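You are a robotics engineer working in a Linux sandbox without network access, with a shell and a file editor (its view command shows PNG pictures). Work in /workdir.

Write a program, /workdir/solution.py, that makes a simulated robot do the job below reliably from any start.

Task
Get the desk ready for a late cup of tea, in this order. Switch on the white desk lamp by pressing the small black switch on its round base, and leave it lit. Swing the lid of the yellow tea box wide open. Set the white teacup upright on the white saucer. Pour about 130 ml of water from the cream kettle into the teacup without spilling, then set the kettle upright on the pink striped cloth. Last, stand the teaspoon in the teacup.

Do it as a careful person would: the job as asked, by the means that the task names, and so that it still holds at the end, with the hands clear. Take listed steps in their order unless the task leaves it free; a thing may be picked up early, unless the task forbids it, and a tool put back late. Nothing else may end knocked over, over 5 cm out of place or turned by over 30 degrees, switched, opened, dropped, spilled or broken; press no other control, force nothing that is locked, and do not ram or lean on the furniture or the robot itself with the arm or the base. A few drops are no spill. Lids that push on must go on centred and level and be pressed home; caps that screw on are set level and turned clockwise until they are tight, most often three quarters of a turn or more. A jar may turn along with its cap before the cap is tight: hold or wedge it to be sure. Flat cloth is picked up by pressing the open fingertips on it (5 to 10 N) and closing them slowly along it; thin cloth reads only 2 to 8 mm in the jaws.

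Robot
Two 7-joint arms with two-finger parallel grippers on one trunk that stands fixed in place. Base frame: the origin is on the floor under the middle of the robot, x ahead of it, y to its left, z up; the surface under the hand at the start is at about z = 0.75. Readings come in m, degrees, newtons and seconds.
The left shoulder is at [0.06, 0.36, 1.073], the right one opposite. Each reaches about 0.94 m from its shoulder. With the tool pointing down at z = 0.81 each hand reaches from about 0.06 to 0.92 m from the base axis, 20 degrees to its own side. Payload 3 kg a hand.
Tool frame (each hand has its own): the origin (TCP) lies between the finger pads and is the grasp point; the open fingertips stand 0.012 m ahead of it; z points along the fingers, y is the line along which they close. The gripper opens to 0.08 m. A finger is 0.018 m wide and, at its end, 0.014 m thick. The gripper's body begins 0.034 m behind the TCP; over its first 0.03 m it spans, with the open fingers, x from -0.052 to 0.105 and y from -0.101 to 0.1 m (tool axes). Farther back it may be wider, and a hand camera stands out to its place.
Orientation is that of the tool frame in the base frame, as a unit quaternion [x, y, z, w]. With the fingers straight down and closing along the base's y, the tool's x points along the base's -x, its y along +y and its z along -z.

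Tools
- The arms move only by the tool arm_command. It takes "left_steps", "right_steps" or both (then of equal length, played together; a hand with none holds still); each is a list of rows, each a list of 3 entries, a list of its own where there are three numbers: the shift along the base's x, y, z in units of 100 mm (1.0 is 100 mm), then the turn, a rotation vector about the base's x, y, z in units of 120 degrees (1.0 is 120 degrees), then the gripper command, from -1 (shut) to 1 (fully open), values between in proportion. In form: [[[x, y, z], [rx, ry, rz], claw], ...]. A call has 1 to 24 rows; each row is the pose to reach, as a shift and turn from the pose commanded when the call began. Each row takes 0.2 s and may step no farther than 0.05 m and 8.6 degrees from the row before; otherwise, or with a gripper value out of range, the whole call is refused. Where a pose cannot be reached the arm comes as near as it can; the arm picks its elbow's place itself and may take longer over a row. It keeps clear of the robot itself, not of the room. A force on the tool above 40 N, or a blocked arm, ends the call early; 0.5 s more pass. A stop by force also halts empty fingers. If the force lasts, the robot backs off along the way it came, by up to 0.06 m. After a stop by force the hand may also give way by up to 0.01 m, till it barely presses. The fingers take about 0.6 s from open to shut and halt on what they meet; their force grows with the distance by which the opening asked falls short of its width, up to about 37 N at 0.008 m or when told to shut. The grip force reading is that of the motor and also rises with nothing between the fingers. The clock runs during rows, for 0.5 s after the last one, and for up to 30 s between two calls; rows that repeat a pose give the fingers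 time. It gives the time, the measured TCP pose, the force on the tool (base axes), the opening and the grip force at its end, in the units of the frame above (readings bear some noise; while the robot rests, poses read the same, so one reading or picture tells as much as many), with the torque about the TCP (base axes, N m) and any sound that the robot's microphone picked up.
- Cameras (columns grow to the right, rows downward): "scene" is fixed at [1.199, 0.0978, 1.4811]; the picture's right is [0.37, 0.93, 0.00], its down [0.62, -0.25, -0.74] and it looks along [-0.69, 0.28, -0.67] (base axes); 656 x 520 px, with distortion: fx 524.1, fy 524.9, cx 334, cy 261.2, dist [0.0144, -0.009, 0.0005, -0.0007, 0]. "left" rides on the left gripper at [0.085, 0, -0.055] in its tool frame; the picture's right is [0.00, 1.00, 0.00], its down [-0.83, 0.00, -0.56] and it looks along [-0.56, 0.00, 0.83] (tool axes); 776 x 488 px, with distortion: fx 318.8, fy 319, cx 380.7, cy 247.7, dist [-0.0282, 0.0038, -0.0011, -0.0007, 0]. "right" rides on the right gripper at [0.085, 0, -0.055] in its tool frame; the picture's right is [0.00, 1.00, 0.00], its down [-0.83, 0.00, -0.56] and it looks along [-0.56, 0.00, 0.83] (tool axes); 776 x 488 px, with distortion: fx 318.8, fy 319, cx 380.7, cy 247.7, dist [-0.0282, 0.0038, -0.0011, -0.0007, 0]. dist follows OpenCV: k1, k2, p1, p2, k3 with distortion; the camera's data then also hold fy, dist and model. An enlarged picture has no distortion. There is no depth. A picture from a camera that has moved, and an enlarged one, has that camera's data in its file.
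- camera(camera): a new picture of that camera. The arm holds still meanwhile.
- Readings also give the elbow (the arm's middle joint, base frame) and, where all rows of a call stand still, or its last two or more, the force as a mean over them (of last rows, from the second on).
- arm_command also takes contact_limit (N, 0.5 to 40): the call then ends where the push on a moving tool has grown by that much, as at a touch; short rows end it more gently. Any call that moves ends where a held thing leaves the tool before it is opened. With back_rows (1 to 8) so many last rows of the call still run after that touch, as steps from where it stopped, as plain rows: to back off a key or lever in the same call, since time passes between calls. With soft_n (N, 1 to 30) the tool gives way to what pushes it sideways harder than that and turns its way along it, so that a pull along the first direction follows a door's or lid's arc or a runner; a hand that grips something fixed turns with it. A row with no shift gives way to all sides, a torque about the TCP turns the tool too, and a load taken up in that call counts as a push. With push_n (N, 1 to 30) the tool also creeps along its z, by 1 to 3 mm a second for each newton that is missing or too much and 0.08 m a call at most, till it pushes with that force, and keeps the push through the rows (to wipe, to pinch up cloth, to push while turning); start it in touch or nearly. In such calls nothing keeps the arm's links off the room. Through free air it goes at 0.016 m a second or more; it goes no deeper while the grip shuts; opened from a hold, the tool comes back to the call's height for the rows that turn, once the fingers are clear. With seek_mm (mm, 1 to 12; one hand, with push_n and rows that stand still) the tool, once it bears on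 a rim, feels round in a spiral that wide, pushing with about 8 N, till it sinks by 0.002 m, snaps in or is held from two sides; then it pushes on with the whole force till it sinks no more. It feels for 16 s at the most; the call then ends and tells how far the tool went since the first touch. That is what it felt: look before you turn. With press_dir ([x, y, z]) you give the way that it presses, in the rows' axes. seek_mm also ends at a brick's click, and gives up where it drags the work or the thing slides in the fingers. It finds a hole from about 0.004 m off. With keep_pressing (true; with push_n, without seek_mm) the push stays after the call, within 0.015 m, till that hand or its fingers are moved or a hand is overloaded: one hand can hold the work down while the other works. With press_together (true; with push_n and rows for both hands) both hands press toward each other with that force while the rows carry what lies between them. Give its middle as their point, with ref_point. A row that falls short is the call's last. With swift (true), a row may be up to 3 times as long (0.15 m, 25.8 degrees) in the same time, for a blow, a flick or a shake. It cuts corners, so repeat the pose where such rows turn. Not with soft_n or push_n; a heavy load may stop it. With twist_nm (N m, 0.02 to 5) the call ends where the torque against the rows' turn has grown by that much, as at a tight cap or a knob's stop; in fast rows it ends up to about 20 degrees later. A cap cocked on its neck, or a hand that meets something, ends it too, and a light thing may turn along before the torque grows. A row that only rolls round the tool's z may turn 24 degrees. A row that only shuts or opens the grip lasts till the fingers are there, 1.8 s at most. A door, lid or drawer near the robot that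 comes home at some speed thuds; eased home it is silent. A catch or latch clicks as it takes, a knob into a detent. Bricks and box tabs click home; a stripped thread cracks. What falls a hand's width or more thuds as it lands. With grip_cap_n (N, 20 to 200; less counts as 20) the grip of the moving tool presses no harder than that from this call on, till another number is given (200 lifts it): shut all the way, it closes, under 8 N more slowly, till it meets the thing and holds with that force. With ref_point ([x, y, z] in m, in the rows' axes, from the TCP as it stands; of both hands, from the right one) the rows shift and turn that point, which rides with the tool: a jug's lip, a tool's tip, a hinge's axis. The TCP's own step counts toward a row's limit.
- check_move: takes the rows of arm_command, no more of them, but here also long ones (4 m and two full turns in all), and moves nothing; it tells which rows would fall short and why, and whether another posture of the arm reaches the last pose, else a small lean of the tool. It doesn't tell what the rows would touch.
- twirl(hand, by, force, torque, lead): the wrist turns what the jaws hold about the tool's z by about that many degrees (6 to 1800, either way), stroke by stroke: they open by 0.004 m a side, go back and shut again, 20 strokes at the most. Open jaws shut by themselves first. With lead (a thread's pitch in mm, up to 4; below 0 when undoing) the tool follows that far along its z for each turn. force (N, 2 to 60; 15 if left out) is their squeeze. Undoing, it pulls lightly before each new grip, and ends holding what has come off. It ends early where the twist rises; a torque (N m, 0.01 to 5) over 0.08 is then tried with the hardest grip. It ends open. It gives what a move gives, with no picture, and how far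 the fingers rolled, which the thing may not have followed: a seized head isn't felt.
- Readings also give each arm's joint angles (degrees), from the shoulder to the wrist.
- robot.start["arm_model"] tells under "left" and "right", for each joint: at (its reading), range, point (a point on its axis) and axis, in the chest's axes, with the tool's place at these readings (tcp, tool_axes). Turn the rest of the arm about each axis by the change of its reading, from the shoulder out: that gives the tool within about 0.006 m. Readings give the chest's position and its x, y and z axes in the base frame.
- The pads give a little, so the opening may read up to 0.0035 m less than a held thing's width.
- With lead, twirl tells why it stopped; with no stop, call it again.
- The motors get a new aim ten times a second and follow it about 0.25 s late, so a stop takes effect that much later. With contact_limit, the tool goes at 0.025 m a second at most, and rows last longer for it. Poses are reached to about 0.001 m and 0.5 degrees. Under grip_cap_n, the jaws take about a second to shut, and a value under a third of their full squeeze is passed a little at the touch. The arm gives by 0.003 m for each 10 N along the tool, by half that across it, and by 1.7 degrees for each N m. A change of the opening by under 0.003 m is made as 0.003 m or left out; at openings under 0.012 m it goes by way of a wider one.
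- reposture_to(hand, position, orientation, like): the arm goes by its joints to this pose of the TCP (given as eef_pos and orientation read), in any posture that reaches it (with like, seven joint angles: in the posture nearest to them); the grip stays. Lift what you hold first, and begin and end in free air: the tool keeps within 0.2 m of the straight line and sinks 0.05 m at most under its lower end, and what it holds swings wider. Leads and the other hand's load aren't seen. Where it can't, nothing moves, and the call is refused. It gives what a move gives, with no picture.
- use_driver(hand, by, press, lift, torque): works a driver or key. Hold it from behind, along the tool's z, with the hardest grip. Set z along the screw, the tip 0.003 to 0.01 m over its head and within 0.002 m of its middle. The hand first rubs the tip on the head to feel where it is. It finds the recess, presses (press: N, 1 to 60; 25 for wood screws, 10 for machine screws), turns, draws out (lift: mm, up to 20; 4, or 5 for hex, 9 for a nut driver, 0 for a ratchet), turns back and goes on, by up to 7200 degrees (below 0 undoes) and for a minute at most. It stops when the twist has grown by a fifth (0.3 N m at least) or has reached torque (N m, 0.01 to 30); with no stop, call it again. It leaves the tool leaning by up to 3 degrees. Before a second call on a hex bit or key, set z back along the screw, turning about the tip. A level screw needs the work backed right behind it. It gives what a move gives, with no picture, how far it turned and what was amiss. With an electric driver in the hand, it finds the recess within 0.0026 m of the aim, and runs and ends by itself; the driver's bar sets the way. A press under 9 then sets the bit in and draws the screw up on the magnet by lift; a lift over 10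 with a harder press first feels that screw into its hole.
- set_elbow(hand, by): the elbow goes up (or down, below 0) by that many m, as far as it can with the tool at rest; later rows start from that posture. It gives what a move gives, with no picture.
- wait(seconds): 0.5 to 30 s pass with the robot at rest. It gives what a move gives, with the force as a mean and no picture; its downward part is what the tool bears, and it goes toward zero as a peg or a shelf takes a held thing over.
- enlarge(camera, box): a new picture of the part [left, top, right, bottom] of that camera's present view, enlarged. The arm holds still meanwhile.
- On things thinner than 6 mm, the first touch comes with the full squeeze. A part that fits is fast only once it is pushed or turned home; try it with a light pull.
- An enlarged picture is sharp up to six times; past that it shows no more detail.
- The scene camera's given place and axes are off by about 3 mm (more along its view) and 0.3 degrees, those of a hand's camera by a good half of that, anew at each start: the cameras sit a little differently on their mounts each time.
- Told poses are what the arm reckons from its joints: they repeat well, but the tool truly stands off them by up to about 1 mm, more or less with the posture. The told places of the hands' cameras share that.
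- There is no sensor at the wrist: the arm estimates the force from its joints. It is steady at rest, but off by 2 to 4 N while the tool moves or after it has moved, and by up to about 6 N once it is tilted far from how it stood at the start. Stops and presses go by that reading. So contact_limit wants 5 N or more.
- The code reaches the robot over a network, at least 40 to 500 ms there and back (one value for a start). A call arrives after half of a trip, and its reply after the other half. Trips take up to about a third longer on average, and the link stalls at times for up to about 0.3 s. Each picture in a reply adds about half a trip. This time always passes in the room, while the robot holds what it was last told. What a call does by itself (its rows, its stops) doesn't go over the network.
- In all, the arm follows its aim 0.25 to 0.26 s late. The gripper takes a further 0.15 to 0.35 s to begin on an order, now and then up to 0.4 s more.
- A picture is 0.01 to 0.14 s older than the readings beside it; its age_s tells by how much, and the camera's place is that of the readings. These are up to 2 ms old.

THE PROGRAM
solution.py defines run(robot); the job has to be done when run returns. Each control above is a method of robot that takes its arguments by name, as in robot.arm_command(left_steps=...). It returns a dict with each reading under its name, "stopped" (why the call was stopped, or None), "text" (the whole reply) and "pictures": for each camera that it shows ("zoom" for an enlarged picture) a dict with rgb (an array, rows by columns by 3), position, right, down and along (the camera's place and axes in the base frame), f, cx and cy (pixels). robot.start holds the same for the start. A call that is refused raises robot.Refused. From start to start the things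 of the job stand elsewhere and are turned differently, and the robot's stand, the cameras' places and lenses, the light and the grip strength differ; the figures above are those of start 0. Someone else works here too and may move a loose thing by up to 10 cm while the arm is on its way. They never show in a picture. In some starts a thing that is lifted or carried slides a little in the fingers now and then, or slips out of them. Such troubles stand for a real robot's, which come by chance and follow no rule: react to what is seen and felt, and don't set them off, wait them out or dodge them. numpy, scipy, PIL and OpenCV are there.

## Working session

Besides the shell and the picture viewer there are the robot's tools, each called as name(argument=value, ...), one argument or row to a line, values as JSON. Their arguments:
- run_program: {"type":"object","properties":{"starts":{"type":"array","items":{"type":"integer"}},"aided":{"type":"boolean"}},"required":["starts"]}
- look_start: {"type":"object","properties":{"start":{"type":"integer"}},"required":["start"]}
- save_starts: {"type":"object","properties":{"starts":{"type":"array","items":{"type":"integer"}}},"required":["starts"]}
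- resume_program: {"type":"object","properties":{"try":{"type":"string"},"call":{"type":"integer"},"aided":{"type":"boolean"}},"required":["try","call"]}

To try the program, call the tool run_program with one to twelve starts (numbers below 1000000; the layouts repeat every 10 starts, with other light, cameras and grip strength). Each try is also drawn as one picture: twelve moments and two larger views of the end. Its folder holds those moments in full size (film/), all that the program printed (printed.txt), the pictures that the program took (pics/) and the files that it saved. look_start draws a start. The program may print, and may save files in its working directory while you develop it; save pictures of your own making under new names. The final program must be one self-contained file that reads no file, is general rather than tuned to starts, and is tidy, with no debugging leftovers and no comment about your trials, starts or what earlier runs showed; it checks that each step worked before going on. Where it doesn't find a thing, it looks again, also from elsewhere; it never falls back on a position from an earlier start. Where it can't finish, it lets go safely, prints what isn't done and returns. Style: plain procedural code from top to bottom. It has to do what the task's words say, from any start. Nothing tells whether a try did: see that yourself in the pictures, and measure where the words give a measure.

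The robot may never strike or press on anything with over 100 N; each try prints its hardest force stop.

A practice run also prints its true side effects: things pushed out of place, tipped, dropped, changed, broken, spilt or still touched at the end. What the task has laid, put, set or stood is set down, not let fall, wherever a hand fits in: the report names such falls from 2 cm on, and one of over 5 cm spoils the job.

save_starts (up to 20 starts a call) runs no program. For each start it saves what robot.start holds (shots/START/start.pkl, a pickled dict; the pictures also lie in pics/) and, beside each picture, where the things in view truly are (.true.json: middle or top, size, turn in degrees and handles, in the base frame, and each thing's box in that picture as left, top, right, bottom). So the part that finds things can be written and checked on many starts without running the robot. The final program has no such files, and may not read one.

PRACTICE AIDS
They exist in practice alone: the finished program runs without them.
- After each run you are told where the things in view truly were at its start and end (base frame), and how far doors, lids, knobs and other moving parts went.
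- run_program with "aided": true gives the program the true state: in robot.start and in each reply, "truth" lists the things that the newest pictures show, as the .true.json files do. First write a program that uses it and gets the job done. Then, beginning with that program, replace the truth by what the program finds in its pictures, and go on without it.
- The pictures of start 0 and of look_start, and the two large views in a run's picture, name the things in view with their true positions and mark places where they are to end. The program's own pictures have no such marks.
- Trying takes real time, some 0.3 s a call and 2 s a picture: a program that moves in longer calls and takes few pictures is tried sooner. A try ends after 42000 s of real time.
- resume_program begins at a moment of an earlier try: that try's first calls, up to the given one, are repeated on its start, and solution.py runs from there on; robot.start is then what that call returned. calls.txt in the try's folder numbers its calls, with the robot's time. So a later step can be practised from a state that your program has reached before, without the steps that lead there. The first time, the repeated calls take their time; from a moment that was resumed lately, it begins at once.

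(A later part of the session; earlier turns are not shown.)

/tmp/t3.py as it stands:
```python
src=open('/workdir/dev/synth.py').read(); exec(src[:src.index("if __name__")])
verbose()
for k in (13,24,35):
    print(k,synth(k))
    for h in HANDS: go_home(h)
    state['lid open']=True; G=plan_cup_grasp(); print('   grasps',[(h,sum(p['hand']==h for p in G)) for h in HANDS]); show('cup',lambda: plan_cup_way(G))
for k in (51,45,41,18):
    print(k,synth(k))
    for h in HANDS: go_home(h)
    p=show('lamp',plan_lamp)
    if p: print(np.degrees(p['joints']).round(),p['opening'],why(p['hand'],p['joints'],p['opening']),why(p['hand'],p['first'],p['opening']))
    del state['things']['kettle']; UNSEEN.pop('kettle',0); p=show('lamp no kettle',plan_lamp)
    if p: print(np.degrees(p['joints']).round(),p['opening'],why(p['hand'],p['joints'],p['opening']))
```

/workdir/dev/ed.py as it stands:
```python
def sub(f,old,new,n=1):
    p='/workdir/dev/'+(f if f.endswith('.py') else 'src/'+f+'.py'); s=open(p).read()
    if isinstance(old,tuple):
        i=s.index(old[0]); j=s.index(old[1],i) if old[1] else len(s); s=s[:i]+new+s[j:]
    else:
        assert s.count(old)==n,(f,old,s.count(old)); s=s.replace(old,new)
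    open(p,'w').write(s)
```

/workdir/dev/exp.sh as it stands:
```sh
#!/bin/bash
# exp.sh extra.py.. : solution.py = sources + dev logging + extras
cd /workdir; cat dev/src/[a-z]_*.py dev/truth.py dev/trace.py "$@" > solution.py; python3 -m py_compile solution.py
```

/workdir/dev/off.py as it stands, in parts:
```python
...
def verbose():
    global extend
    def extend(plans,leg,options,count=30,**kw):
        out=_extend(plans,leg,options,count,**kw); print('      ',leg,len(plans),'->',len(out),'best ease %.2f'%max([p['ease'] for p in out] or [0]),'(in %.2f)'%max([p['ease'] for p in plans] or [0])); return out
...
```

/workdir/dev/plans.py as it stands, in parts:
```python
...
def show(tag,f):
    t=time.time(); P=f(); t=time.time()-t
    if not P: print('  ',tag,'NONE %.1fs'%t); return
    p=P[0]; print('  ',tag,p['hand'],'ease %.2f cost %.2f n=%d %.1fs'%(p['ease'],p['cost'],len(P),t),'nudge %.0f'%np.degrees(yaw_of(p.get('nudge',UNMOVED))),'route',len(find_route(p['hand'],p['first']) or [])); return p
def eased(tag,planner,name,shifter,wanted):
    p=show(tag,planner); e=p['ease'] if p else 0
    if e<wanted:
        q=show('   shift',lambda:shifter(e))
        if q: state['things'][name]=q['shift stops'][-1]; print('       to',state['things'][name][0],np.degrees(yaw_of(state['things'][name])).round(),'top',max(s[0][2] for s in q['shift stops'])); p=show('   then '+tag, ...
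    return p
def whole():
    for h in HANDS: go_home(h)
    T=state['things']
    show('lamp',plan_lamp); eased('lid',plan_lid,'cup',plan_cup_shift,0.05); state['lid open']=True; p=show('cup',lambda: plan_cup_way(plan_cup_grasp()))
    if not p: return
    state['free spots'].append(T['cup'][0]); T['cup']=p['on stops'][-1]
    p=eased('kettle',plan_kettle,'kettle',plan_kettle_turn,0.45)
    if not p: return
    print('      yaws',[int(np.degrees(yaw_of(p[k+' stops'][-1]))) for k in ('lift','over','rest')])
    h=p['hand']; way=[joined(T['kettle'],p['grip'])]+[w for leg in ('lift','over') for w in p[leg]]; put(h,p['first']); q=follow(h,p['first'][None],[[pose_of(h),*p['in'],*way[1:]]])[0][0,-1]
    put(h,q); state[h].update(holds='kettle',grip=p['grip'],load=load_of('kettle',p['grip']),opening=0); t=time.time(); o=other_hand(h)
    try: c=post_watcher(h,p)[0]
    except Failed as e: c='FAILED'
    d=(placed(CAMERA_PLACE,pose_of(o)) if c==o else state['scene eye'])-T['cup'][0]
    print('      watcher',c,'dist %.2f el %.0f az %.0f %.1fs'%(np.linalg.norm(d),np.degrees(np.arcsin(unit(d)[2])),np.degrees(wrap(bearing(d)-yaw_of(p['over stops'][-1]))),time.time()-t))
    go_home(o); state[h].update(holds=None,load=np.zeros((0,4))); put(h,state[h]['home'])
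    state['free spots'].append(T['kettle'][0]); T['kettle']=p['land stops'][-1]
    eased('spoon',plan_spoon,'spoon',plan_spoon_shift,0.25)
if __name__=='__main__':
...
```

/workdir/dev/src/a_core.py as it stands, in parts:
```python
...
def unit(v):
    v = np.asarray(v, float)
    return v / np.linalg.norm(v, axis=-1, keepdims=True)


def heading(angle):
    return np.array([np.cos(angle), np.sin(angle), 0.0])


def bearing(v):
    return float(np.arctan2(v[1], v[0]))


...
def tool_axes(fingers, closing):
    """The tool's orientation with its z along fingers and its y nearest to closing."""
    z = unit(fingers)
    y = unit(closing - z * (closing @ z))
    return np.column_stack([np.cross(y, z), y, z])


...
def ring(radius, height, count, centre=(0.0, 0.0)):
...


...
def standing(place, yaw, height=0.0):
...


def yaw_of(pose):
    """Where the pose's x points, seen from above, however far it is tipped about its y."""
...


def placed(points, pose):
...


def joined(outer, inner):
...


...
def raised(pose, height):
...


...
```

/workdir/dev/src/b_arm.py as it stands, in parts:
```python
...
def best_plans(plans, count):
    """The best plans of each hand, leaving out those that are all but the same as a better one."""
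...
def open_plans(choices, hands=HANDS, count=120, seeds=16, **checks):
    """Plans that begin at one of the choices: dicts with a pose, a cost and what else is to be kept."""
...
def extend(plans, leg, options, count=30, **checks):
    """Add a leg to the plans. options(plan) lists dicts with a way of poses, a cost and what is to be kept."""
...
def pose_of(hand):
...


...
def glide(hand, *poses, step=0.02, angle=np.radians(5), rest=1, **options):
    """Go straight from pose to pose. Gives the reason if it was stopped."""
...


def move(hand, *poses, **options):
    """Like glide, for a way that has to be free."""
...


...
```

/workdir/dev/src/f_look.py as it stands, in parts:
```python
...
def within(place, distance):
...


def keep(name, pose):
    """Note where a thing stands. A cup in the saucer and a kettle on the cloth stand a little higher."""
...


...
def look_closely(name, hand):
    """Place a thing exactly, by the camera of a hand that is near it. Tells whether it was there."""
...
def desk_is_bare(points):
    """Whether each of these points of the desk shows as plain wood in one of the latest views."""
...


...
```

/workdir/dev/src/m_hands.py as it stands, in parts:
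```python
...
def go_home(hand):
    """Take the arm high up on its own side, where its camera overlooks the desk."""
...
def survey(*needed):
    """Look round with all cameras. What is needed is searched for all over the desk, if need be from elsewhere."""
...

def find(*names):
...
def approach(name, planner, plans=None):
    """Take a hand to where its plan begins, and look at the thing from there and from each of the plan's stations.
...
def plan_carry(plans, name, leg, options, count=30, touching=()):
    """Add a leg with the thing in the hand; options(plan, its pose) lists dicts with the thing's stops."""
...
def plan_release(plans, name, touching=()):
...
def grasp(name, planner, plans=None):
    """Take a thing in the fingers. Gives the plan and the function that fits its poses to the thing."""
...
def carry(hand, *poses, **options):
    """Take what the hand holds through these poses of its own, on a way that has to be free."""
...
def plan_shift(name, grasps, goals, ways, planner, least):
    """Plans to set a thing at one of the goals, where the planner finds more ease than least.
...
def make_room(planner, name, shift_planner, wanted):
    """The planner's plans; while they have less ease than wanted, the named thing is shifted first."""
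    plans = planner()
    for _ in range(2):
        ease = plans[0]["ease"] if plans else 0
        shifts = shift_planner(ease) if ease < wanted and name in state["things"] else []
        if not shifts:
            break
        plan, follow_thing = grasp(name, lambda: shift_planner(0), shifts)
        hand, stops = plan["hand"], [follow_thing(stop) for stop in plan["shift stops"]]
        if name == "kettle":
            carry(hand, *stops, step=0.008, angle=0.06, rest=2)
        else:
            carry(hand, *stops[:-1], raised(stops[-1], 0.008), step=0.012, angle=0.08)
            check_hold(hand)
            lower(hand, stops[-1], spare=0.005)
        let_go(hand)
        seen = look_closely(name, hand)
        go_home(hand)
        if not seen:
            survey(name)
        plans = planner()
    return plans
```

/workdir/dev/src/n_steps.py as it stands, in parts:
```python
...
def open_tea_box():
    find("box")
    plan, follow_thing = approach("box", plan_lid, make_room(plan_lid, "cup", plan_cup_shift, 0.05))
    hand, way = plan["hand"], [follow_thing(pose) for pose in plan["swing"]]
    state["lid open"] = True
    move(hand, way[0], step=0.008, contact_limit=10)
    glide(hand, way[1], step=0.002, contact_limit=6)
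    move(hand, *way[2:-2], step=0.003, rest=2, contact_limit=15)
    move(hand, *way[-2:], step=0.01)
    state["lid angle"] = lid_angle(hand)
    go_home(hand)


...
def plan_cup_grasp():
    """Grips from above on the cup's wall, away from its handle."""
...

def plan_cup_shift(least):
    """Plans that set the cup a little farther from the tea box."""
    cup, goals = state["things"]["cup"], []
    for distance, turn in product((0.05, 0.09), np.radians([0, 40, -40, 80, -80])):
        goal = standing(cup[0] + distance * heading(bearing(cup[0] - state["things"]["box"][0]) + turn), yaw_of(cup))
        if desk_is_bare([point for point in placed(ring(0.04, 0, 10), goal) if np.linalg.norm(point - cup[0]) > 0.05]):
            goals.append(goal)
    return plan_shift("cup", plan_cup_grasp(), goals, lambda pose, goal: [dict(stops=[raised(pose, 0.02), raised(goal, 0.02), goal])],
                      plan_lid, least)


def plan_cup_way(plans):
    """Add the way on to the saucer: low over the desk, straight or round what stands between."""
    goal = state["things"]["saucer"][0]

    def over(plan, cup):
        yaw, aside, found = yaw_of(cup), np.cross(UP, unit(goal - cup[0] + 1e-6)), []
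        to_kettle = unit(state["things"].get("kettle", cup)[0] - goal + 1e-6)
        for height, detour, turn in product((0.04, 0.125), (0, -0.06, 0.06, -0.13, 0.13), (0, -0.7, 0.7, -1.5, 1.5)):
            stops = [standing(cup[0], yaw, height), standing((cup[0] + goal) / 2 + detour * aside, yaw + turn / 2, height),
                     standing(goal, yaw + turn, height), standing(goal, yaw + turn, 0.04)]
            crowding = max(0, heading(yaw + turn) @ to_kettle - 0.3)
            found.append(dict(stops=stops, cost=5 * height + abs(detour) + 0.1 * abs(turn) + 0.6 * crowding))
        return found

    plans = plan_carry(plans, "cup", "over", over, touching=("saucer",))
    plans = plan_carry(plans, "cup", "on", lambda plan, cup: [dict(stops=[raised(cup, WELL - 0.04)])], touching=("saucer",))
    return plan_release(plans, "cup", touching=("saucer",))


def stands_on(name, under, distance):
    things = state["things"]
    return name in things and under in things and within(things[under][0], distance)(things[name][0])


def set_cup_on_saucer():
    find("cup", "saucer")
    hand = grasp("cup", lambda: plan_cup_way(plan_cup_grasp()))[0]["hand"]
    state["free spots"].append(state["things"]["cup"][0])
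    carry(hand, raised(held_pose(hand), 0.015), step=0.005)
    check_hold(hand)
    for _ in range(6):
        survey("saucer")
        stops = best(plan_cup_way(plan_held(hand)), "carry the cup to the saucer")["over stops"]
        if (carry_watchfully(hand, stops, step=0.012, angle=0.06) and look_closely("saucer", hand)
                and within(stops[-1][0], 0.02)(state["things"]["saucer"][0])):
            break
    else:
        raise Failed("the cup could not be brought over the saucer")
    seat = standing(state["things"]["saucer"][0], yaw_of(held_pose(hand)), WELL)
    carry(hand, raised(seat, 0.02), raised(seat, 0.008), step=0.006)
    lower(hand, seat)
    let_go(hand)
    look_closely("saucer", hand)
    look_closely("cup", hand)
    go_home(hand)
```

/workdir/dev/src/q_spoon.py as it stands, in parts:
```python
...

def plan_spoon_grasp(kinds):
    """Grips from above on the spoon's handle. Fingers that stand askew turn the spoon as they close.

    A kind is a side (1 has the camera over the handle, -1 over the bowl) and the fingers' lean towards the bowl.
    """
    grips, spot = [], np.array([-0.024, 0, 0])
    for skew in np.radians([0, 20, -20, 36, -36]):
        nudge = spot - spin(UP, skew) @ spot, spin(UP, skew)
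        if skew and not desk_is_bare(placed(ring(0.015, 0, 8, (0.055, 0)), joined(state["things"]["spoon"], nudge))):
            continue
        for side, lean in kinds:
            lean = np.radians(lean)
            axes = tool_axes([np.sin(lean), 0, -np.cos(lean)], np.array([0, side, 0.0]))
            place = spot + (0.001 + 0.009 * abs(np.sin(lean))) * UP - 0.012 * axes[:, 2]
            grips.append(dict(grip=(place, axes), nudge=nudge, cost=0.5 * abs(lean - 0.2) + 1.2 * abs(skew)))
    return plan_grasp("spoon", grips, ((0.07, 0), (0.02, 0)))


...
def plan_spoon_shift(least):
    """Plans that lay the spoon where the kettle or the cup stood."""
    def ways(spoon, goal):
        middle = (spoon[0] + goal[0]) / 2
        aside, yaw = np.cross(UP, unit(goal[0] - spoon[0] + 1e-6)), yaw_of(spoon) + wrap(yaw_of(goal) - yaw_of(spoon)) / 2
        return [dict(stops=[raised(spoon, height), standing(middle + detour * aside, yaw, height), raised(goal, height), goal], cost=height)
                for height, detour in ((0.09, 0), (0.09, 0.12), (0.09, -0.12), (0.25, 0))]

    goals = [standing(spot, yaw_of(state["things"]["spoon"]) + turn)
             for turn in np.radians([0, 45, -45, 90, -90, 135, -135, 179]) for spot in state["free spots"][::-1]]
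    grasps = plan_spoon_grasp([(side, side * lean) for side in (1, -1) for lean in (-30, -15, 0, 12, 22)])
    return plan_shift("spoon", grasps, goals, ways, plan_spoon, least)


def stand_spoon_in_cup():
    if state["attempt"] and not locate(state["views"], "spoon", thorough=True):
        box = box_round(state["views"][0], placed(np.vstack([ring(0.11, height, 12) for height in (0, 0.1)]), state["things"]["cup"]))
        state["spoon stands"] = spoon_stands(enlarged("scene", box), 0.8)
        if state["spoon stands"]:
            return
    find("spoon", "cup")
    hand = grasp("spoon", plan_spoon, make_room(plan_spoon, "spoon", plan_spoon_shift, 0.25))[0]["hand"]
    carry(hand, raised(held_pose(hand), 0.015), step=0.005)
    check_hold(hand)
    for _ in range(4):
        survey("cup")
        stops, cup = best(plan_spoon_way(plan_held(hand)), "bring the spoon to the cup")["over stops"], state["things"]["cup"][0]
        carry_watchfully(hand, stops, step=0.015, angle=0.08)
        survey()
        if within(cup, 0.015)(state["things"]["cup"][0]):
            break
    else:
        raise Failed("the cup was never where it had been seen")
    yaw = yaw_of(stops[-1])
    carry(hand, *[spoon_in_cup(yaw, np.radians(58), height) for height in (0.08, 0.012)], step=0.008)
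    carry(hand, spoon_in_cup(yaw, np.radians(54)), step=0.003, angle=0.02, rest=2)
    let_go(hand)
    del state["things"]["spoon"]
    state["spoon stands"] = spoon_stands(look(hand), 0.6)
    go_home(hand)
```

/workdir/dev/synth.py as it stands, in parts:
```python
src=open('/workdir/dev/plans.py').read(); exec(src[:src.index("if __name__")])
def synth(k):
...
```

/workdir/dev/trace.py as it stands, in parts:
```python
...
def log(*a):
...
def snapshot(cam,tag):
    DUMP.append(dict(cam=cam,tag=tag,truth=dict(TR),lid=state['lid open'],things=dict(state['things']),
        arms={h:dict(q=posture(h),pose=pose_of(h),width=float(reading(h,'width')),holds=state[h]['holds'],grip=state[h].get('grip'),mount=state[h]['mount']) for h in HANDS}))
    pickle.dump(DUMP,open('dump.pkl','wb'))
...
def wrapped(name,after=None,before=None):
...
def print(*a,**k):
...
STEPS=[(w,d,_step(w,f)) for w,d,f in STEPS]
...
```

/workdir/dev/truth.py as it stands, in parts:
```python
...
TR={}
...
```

```bash
cd /workdir && sed -i '1s/.*/src=open("\/workdir\/dev\/synth.py").read(); exec(src[:src.rindex("if __name__")])/' /tmp/t3.py; python3 /tmp/t3.py 2>&1 | cut -c1-200
```

```text
13 ('robot', array([-0.7 ,  0.12]), 0, {'kettle': [-269, -154, 76], 'cup': [-313, 7, 25], 'saucer': [-64, -167, 0], 'spoon': [-55, -372, 177]})
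       in 210 -> 60 best ease 1.00 (in 1.00)
   grasps [('left', 30), ('right', 30)]
       over 60 -> 0 best ease 0.00 (in 1.00)
       on 0 -> 0 best ease 0.00 (in 0.00)
       out 0 -> 0 best ease 0.00 (in 0.00)
   cup NONE 5.2s
24 ('robot', array([-0.65,  0.17]), 0, {'kettle': [-306, -80, 45], 'cup': [-368, 40, 112], 'saucer': [-69, -186, 0], 'spoon': [-24, -338, 175]})
       in 87 -> 50 best ease 0.91 (in 1.00)
   grasps [('left', 30), ('right', 20)]
       over 50 -> 0 best ease 0.00 (in 0.91)
       on 0 -> 0 best ease 0.00 (in 0.00)
       out 0 -> 0 best ease 0.00 (in 0.00)
   cup NONE 3.4s
35 ('robot', array([-0.65,  0.17]), 0, {'kettle': [-255, -70, 7], 'cup': [-379, 39, -4], 'saucer': [-66, -186, 0], 'spoon': [-32, -348, -87]})
       in 170 -> 60 best ease 1.00 (in 1.00)
   grasps [('left', 30), ('right', 30)]
       over 60 -> 0 best ease 0.00 (in 1.00)
       on 0 -> 0 best ease 0.00 (in 0.00)
       out 0 -> 0 best ease 0.00 (in 0.00)
   cup NONE 4.2s
51 ('robot', array([-0.7 ,  0.07]), 0, {'kettle': [-327, -198, 78], 'cup': [-238, 13, 135], 'saucer': [-58, -194, 0], 'spoon': [-49, -350, -169]})
       press 257 -> 0 best ease 0.00 (in 1.00)
       press 314 -> 0 best ease 0.00 (in 1.00)
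   lamp NONE 4.8s
       press 272 -> 0 best ease 0.00 (in 1.00)
       press 336 -> 13 best ease 0.34 (in 1.00)
   lamp no kettle right ease 0.33 cost 0.64 n=1 5.6s nudge 0 route 2
[ 9. 85. 24. 38. 57. 16. 90.] 0.08 ([('lamp base', 0, 53, -1), ('lamp', 1, 53, 24)], 'lim', 13, 'low', 8)
45 ('robot', array([-0.7 ,  0.07]), 0, {'kettle': [-338, -123, -90], 'cup': [-258, -6, -77], 'saucer': [-73, -169, 0], 'spoon': [-87, -341, -135]})
       press 235 -> 0 best ease 0.00 (in 1.00)
       press 292 -> 1 best ease 0.02 (in 1.00)
   lamp right ease 0.02 cost 0.63 n=1 5.6s nudge 0 route 2
[ 4. 87. 27. 36. 46. 33. 88.] 0.08 ([('kettle', 6, 14, 1), ('lamp base', 0, 53, -1), ('lamp', 1, 53, 23)], 'lim', 12, 'low', 8) ([], 'lim', 30, 'low', 57)
       press 271 -> 0 best ease 0.00 (in 1.00)
       press 334 -> 12 best ease 0.33 (in 1.00)
   lamp no kettle right ease 0.32 cost 0.64 n=1 5.8s nudge 0 route 2
[ 9. 86. 24. 38. 57. 16. 91.] 0.08 ([('lamp base', 0, 53, -1), ('lamp', 1, 53, 24)], 'lim', 13, 'low', 8)
41 ('robot', array([-0.7 ,  0.07]), 0, {'kettle': [-310, -154, -46], 'cup': [-162, -25, -171], 'saucer': [-58, -152, 0], 'spoon': [-44, -374, -81]})
       press 242 -> 0 best ease 0.00 (in 1.00)
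       press 295 -> 2 best ease 0.03 (in 1.00)
   lamp right ease 0.03 cost 0.63 n=1 5.8s nudge 0 route 2
[ 4. 87. 27. 36. 46. 33. 88.] 0.08 ([('kettle', 3, 13, 1), ('lamp base', 0, 53, -1), ('lamp', 1, 53, 23)], 'lim', 12, 'low', 8) ([], 'lim', 30, 'low', 57)
       press 269 -> 0 best ease 0.00 (in 1.00)
       press 338 -> 11 best ease 0.33 (in 1.00)
   lamp no kettle right ease 0.32 cost 0.64 n=1 6.1s nudge 0 route 2
[ 9. 86. 24. 38. 57. 16. 91.] 0.08 ([('lamp base', 0, 53, -1), ('lamp', 1, 53, 24)], 'lim', 13, 'low', 8)
18 ('robot', array([-0.7 ,  0.07]), 0, {'kettle': [-271, -175, -49], 'cup': [-376, -31, 141], 'saucer': [-85, -159, 0], 'spoon': [-64, -347, -42]})
       press 259 -> 0 best ease 0.00 (in 1.00)
       press 317 -> 1 best ease 0.05 (in 1.00)
   lamp right ease 0.05 cost 0.62 n=1 5.8s nudge 0 route 2
[17. 85.  2. 36. 82. 23. 88.] 0.08 ([('kettle', 5, 12, 1), ('lamp base', 0, 53, -1), ('lamp', 1, 53, 24)], 'lim', 14, 'low', 8) ([], 'lim', 36, 'low', 57)
       press 271 -> 0 best ease 0.00 (in 1.00)
       press 335 -> 11 best ease 0.33 (in 1.00)
   lamp no kettle right ease 0.31 cost 0.64 n=1 5.8s nudge 0 route 2
[ 9. 86. 24. 38. 57. 16. 91.] 0.08 ([('lamp base', 0, 53, -1), ('lamp', 1, 53, 24)], 'lim', 13, 'low', 8)
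```

```bash
cd /workdir && python3 - <<'E'
exec(open('dev/ed.py').read())
sub('n_steps',('def plan_cup_way(plans):','def stands_on'),'''def plan_cup_way(plans):
    """Add the way on to the saucer: low over the desk, straight or round what stands between; if need be, wide round it or over it."""
    goal, ways = state["things"]["saucer"][0], []

    def over(plan, cup):
        yaw, aside, found = yaw_of(cup), np.cross(UP, unit(goal - cup[0] + 1e-6)), []
        to_kettle = unit(state["things"].get("kettle", cup)[0] - goal + 1e-6)
        for (height, detour, parts), turn in product(routes, (0, -0.7, 0.7, -1.5, 1.5)):
            stops = [standing(cup[0] + part * (goal - cup[0]) + detour * aside, yaw + part * turn, height) for part in parts]
            stops = [standing(cup[0], yaw, height), *stops, standing(goal, yaw + turn, height), standing(goal, yaw + turn, 0.04)]
            crowding = max(0, heading(yaw + turn) @ to_kettle - 0.3)
            found.append(dict(stops=stops, cost=5 * height + abs(detour) + 0.1 * abs(turn) + 0.6 * crowding))
        return found

    for routes in (list(product((0.04, 0.125), (0, -0.06, 0.06, -0.13, 0.13), [[0.5]])),
                   list(product((0.04, 0.125), (-0.1, 0.1, -0.17, 0.17), ([0, 0.55], [0.3, 0.9]))) + [(0.26, 0, [0.3, 0.7])]):
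        carried = plan_carry(plans, "cup", "over", over, touching=("saucer",))
        carried = plan_carry(carried, "cup", "on", lambda plan, cup: [dict(stops=[raised(cup, WELL - 0.04)])], touching=("saucer",))
        ways = best_plans(ways + plan_release(carried, "cup", touching=("saucer",)), 30)
        if ways and ways[0]["ease"] > 0.5:
            break
    return ways


''')
E
cat > /tmp/t3.py <<'E'
src=open("/workdir/dev/synth.py").read(); exec(src[:src.rindex("if __name__")])
for k in (13,24,35,0,36,46,23):
    synth(k); print(k)
    for h in HANDS: go_home(h)
    state['lid open']=True; p=show('cup',lambda: plan_cup_way(plan_cup_grasp()))
    if p: print('      ',[np.round(1000*s[0]-[0,0,750]).astype(int).tolist() for s in p['over stops']])
E
python3 /tmp/t3.py 2>&1 | cut -c1-200
```

```text
13
   cup right ease 0.60 cost 0.46 n=24 21.1s nudge 0 route 3
       [[387, -113, 40], [444, -31, 40], [581, -127, 40], [636, -287, 40], [636, -287, 40]]
24
   cup right ease 0.64 cost 1.08 n=29 10.9s nudge 0 route 3
       [[282, -130, 125], [384, 5, 125], [549, -119, 125], [581, -356, 125], [581, -356, 40]]
35
   cup right ease 0.61 cost 1.10 n=28 12.8s nudge 0 route 3
       [[271, -131, 125], [464, -61, 125], [652, -196, 125], [584, -356, 125], [584, -356, 40]]
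0
   cup right ease 0.47 cost 0.55 n=22 13.9s nudge 0 route 3
       [[377, -154, 40], [428, -68, 40], [575, -154, 40], [644, -312, 40], [644, -312, 40]]
36
   cup right ease 0.16 cost 0.40 n=10 4.5s nudge 0 route 3
       [[240, 257, 40], [404, 351, 40], [592, 327, 40], [592, 327, 40]]
46
   cup NONE 7.3s
23
   cup left ease 0.43 cost 0.39 n=38 18.4s nudge 0 route 2
       [[331, 278, 40], [462, 274, 40], [593, 271, 40], [593, 271, 40]]
```

```bash
cd /workdir; cat > /tmp/t3.py <<'E'
src=open("/workdir/dev/synth.py").read(); exec(src[:src.rindex("if __name__")])
verbose()
for k in (36,46):
    print(k,synth(k))
    for h in HANDS: go_home(h)
    state['lid open']=True; G=plan_cup_grasp(); print([(p['hand'],round(p['ease'],2)) for p in G][:12]); p=show('cup',lambda: plan_cup_way(G))
    g=G[0]; print(np.degrees(g['joints']).round(),why(g['hand'],g['joints'],0.03),state['things']['cup'][0])
E
python3 /tmp/t3.py 2>&1 | cut -c1-260
```

```text
36 ('robot', array([-0.7 ,  0.02]), -45, {'kettle': [-345, -184, -46], 'cup': [-349, 32, 60], 'saucer': [-51, -167, 0], 'spoon': [-53, -312, 125]})
       in 76 -> 30 best ease 1.00 (in 1.00)
[('right', np.float64(1.0)), ('right', np.float64(1.0)), ('right', np.float64(1.0)), ('right', np.float64(1.0)), ('right', np.float64(1.0)), ('right', np.float64(1.0)), ('right', np.float64(1.0)), ('right', np.float64(1.0)), ('right', np.float64(1.0)), ('right
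       over 30 -> 13 best ease 0.39 (in 1.00)
       on 13 -> 11 best ease 0.18 (in 0.39)
       out 11 -> 10 best ease 0.18 (in 0.18)
       over 30 -> 2 best ease 0.28 (in 1.00)
       on 2 -> 1 best ease 0.15 (in 0.28)
       out 1 -> 1 best ease 0.15 (in 0.15)
   cup right ease 0.16 cost 0.40 n=10 4.0s nudge 0 route 3
[ 65.  34.  10. 118. -24.  23. -41.] ([('cup', 0, 51, -29)], 'lim', 56, 'low', 27) [0.24  0.257 0.75 ]
46 ('robot', array([-0.7 ,  0.07]), -45, {'kettle': [-294, -177, -28], 'cup': [-350, 38, 56], 'saucer': [-58, -184, 0], 'spoon': [-49, -346, -122]})
       in 94 -> 30 best ease 1.00 (in 1.00)
[('right', np.float64(1.0)), ('right', np.float64(1.0)), ('right', np.float64(1.0)), ('right', np.float64(1.0)), ('right', np.float64(1.0)), ('right', np.float64(1.0)), ('right', np.float64(1.0)), ('right', np.float64(1.0)), ('right', np.float64(1.0)), ('right
       over 30 -> 23 best ease 0.27 (in 1.00)
       on 23 -> 0 best ease 0.00 (in 0.27)
       out 0 -> 0 best ease 0.00 (in 0.00)
       over 30 -> 7 best ease 0.26 (in 1.00)
       on 7 -> 0 best ease 0.00 (in 0.26)
       out 0 -> 0 best ease 0.00 (in 0.00)
   cup NONE 7.4s
[ 68.  31.   2. 125.  -8.  17. -73.] ([('cup', 0, 51, -29)], 'lim', 49, 'low', 27) [0.27  0.225 0.75 ]
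```

```bash
cd /workdir && python3 - <<'E'
exec(open('dev/ed.py').read())
sub('n_steps',('def plan_cup_shift(least):','def plan_cup_way'),'''def plan_cup_shift(planner, way, distances, least):
    """Plans that set the cup down a little farther on, roughly this way, to suit the planner."""
    cup, goals = state["things"]["cup"], []
    for distance, turn in product(distances, np.radians([0, 40, -40, 80, -80])):
        goal = standing(cup[0] + distance * heading(bearing(way) + turn), yaw_of(cup))
        if desk_is_bare([point for point in placed(ring(0.04, 0, 10), goal) if np.linalg.norm(point - cup[0]) > 0.05]):
            goals.append(goal)
    return plan_shift("cup", plan_cup_grasp(), goals, lambda pose, goal: [dict(stops=[raised(pose, 0.02), raised(goal, 0.02), goal])],
                      planner, least)


def plan_cup_off_box(least):
    return plan_cup_shift(plan_lid, state["things"]["cup"][0] - state["things"]["box"][0], (0.05, 0.09), least)


def plan_cup_halfway(least):
    return plan_cup_shift(plan_cup, state["things"]["saucer"][0] - state["things"]["cup"][0], (0.15, 0.09), least)


def plan_cup():
    return plan_cup_way(plan_cup_grasp())


''')
sub('n_steps','make_room(plan_lid, "cup", plan_cup_shift, 0.05)','make_room(plan_lid, "cup", plan_cup_off_box, 0.05)')
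sub('n_steps','grasp("cup", lambda: plan_cup_way(plan_cup_grasp()))[0]["hand"]','grasp("cup", plan_cup, make_room(plan_cup, "cup", plan_cup_halfway, 0.25))[0]["hand"]')
sub('plans.py',"plan_cup_shift,0.05); state['lid open']=True; p=show('cup',lambda: plan_cup_way(plan_cup_grasp()))","plan_cup_off_box,0.05); state['lid open']=True; p=eased('cup',plan_cup,'cup',plan_cup_halfway,0.25)")
E
cat > /tmp/t3.py <<'E'
src=open("/workdir/dev/synth.py").read(); exec(src[:src.rindex("if __name__")])
for k in (36,46):
    print(k,synth(k))
    for h in HANDS: go_home(h)
    state['lid open']=True; eased('cup',plan_cup,'cup',plan_cup_halfway,0.25)
E
python3 /tmp/t3.py 2>&1 | cut -c1-260
```

```text
36 ('robot', array([-0.7 ,  0.02]), -45, {'kettle': [-345, -184, -46], 'cup': [-349, 32, 60], 'saucer': [-51, -167, 0], 'spoon': [-53, -312, 125]})
   cup right ease 0.16 cost 0.40 n=10 3.9s nudge 0 route 3
      shift right ease 0.50 cost 0.16 n=4 5.8s nudge 0 route 3
       to [0.387 0.286 0.75 ] 105.0 top 0.77
      then cup left ease 1.00 cost 0.34 n=30 5.8s nudge 0 route 3
46 ('robot', array([-0.7 ,  0.07]), -45, {'kettle': [-294, -177, -28], 'cup': [-350, 38, 56], 'saucer': [-58, -184, 0], 'spoon': [-49, -346, -122]})
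   cup NONE 7.5s
      shift right ease 1.00 cost 0.12 n=30 8.0s nudge 0 route 3
       to [0.371 0.336 0.75 ] 101.0 top 0.77
      then cup left ease 0.92 cost 0.38 n=30 6.4s nudge 0 route 3
```

```bash
cd /workdir && python3 - <<'E'
exec(open('dev/ed.py').read())
sub('m_hands','''            carry(hand, *stops[:-1], raised(stops[-1], 0.008), step=0.012, angle=0.08)
''','''            stops[1:] = [(planned[0], stop[1]) for planned, stop in zip(plan["shift stops"][1:], stops[1:])]
            carry(hand, *stops[:-1], raised(stops[-1], 0.008), step=0.012, angle=0.08)
''')
sub('q_spoon','''def plan_spoon_grasp(kinds):''','''def plan_spoon_grasp(kinds=tuple((side, side * lean) for side in (1, -1) for lean in (-30, -15, 0, 12, 22))):''')
sub('q_spoon','''        if skew and not desk_is_bare(placed(ring(0.015, 0, 8, (0.055, 0)), joined(state["things"]["spoon"], nudge))):
            continue
''','''        if skew and not has_place(joined(state["things"]["spoon"], nudge)):
            continue
''')
sub('q_spoon','''def plan_spoon_grasp(''','''def has_place(spoon):
    """Whether the spoon can be slid to this pose: on to bare desk, and not under the saucer's rim."""
    now = placed(LOADS["spoon"][:, :3], state["things"]["spoon"])
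    edge = placed(np.vstack([ring(0.015, 0, 8, (0.055, 0)), [[x, 0, 0] for x in (-0.07, -0.035, 0)]]), spoon)
    return (not within(state["things"]["saucer"][0], 0.078)(edge).any()
            and desk_is_bare([point for point in edge if not within(point, 0.022)(now).any()]))


def plan_spoon_grasp(''')
sub('q_spoon','''    grasps = plan_spoon_grasp([(side, side * lean) for side in (1, -1) for lean in (-30, -15, 0, 12, 22)])
    return plan_shift("spoon", grasps, goals, ways, plan_spoon, least)
''','''    return plan_shift("spoon", plan_spoon_grasp(), goals, ways, plan_spoon, least)


def plan_spoon_drag():
    """Plans that draw the spoon into the open, with the shut fingertips pressed on its bowl."""
    spoon, drags = state["things"]["spoon"], []
    bowl = placed([0.046, 0, 0.022], spoon)
    for distance, turn in product((0.035, 0.07), np.radians(range(0, 360, 20))):
        shift = distance * heading(turn)
        if all(has_place((spoon[0] + part * shift, spoon[1])) for part in (0.5, 1)):
            drags.append((shift, sum(max(0, reach - np.linalg.norm(spoon[0] + shift - state["things"][name][0]))
                                     for name, reach in (("cup", 0.19), ("kettle", 0.22)))))
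    choices = [dict(pose=(bowl + 0.06 * UP, axes), aim=(bowl, axes), opening=0)
               for axes in (tool_axes(-UP, heading(turn)) for turn in np.radians(range(0, 360, 15)))]
    plans = extend(open_plans(choices, opening=0), "in", lambda plan: [dict(way=[plan["aim"]])], floor=None, opening=0)
    return extend(plans, "drag", lambda plan: [dict(way=[(bowl + shift, plan["aim"][1])], shift=shift, cost=20 * crowding)
                                               for shift, crowding in drags], floor=None, opening=0)


def drag_spoon(plans):
    plan, follow_thing = approach("spoon", plan_spoon_drag, plans)
    hand, spoon = plan["hand"], state["things"]["spoon"]
    move(hand, raised(follow_thing(plan["aim"]), 0.008), step=0.008)
    glide(hand, raised(pose_of(hand), -0.02), step=0.001, contact_limit=6)
    place, axes = raised(pose_of(hand), -0.0015)
    move(hand, (place, axes), (place + plan["shift"], axes), step=0.004, contact_limit=20)
    move(hand, raised(pose_of(hand), 0.06), step=0.008)
    keep("spoon", (spoon[0] + plan["shift"], spoon[1]))
    look_closely("spoon", hand)
    go_home(hand)
    survey("spoon")
''')
sub('q_spoon','''    find("spoon", "cup")
    hand = grasp(''','''    find("spoon", "cup")
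    drags = [] if any(plan["ease"] > 0.12 for plan in plan_spoon_grasp()) else plan_spoon_drag()
    if drags:
        drag_spoon(drags)
    hand = grasp(''')
sub('plans.py',"    eased('spoon',plan_spoon","""    if not any(p['ease']>0.12 for p in plan_spoon_grasp()):
        p=show('drag',plan_spoon_drag)
        if p: print('       to',p['shift']); T['spoon']=T['spoon'][0]+p['shift'],T['spoon'][1]
    eased('spoon',plan_spoon""")
E
cat > dev/drag.py <<'E'
# spoon step only, drag forced once
del STEPS[3:5]; del STEPS[:2]
_g=plan_spoon_grasp; FIRST=[1]
def plan_spoon_grasp(*a):
    if FIRST and not a: FIRST.pop(); return []
    return _g(*a)
wrapped('drag_spoon',lambda r,p: log('  dragged',p[0]['shift'].round(3),TR['teaspoon']),before=lambda p: log('  drag from',TR['teaspoon']['centre'],TR['teaspoon']['yaw']))
E
python3 dev/synth.py 47 40 | cut -c1-200; bash dev/exp.sh dev/drag.py
```

```text
L 47 robot [-0.7   0.17] 0 {'kettle': [-340, -165, 178], 'cup': [-239, -9, 53], 'saucer': [-89, -193, 0], 'spoon': [-91, -292, -171]}
   lamp right ease 0.83 cost 0.55 n=1 4.5s nudge 0 route 2
   lid left ease 1.00 cost 0.17 n=60 0.5s nudge 0 route 3
   cup right ease 1.00 cost 0.34 n=29 5.2s nudge 0 route 2
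   kettle NONE 0.3s
      shift left ease 1.00 cost 0.33 n=18 10.7s nudge 0 route 2
       to [ 0.36  -0.335  0.75 ] 143.0 top 0.75
      then kettle right ease 1.00 cost 0.36 n=29 6.8s nudge 0 route 2
      yaws [142, 142, 142]
      watcher scene dist 0.95 el 56 az -141 0.0s
   drag right ease 0.05 cost 2.19 n=3 0.2s nudge 0 route 4
       to [ 0.033 -0.012  0.   ]
   spoon right ease 0.43 cost 0.50 n=30 3.1s nudge 0 route 2
L 40 robot [-0.7   0.07] -45 {'kettle': [-268, -195, 119], 'cup': [-148, -4, 2], 'saucer': [-66, -165, 0], 'spoon': [-64, -291, 3]}
   lamp left ease 0.83 cost 0.42 n=1 5.7s nudge 0 route 3
   lid left ease 0.41 cost 0.64 n=29 0.5s nudge 0 route 3
   cup left ease 1.00 cost 0.34 n=26 5.6s nudge 0 route 3
   kettle left ease 1.00 cost 0.43 n=46 5.2s nudge 0 route 3
      yaws [163, -176, 163]
      watcher scene dist 1.12 el 50 az 128 0.0s
   spoon NONE 0.3s
      shift left ease 0.14 cost 0.72 n=4 42.3s nudge 20 route 3
       to [0.443 0.338 0.75 ] 48.0 top 0.84
      then spoon left ease 0.75 cost 0.53 n=24 4.3s nudge 0 route 2
```

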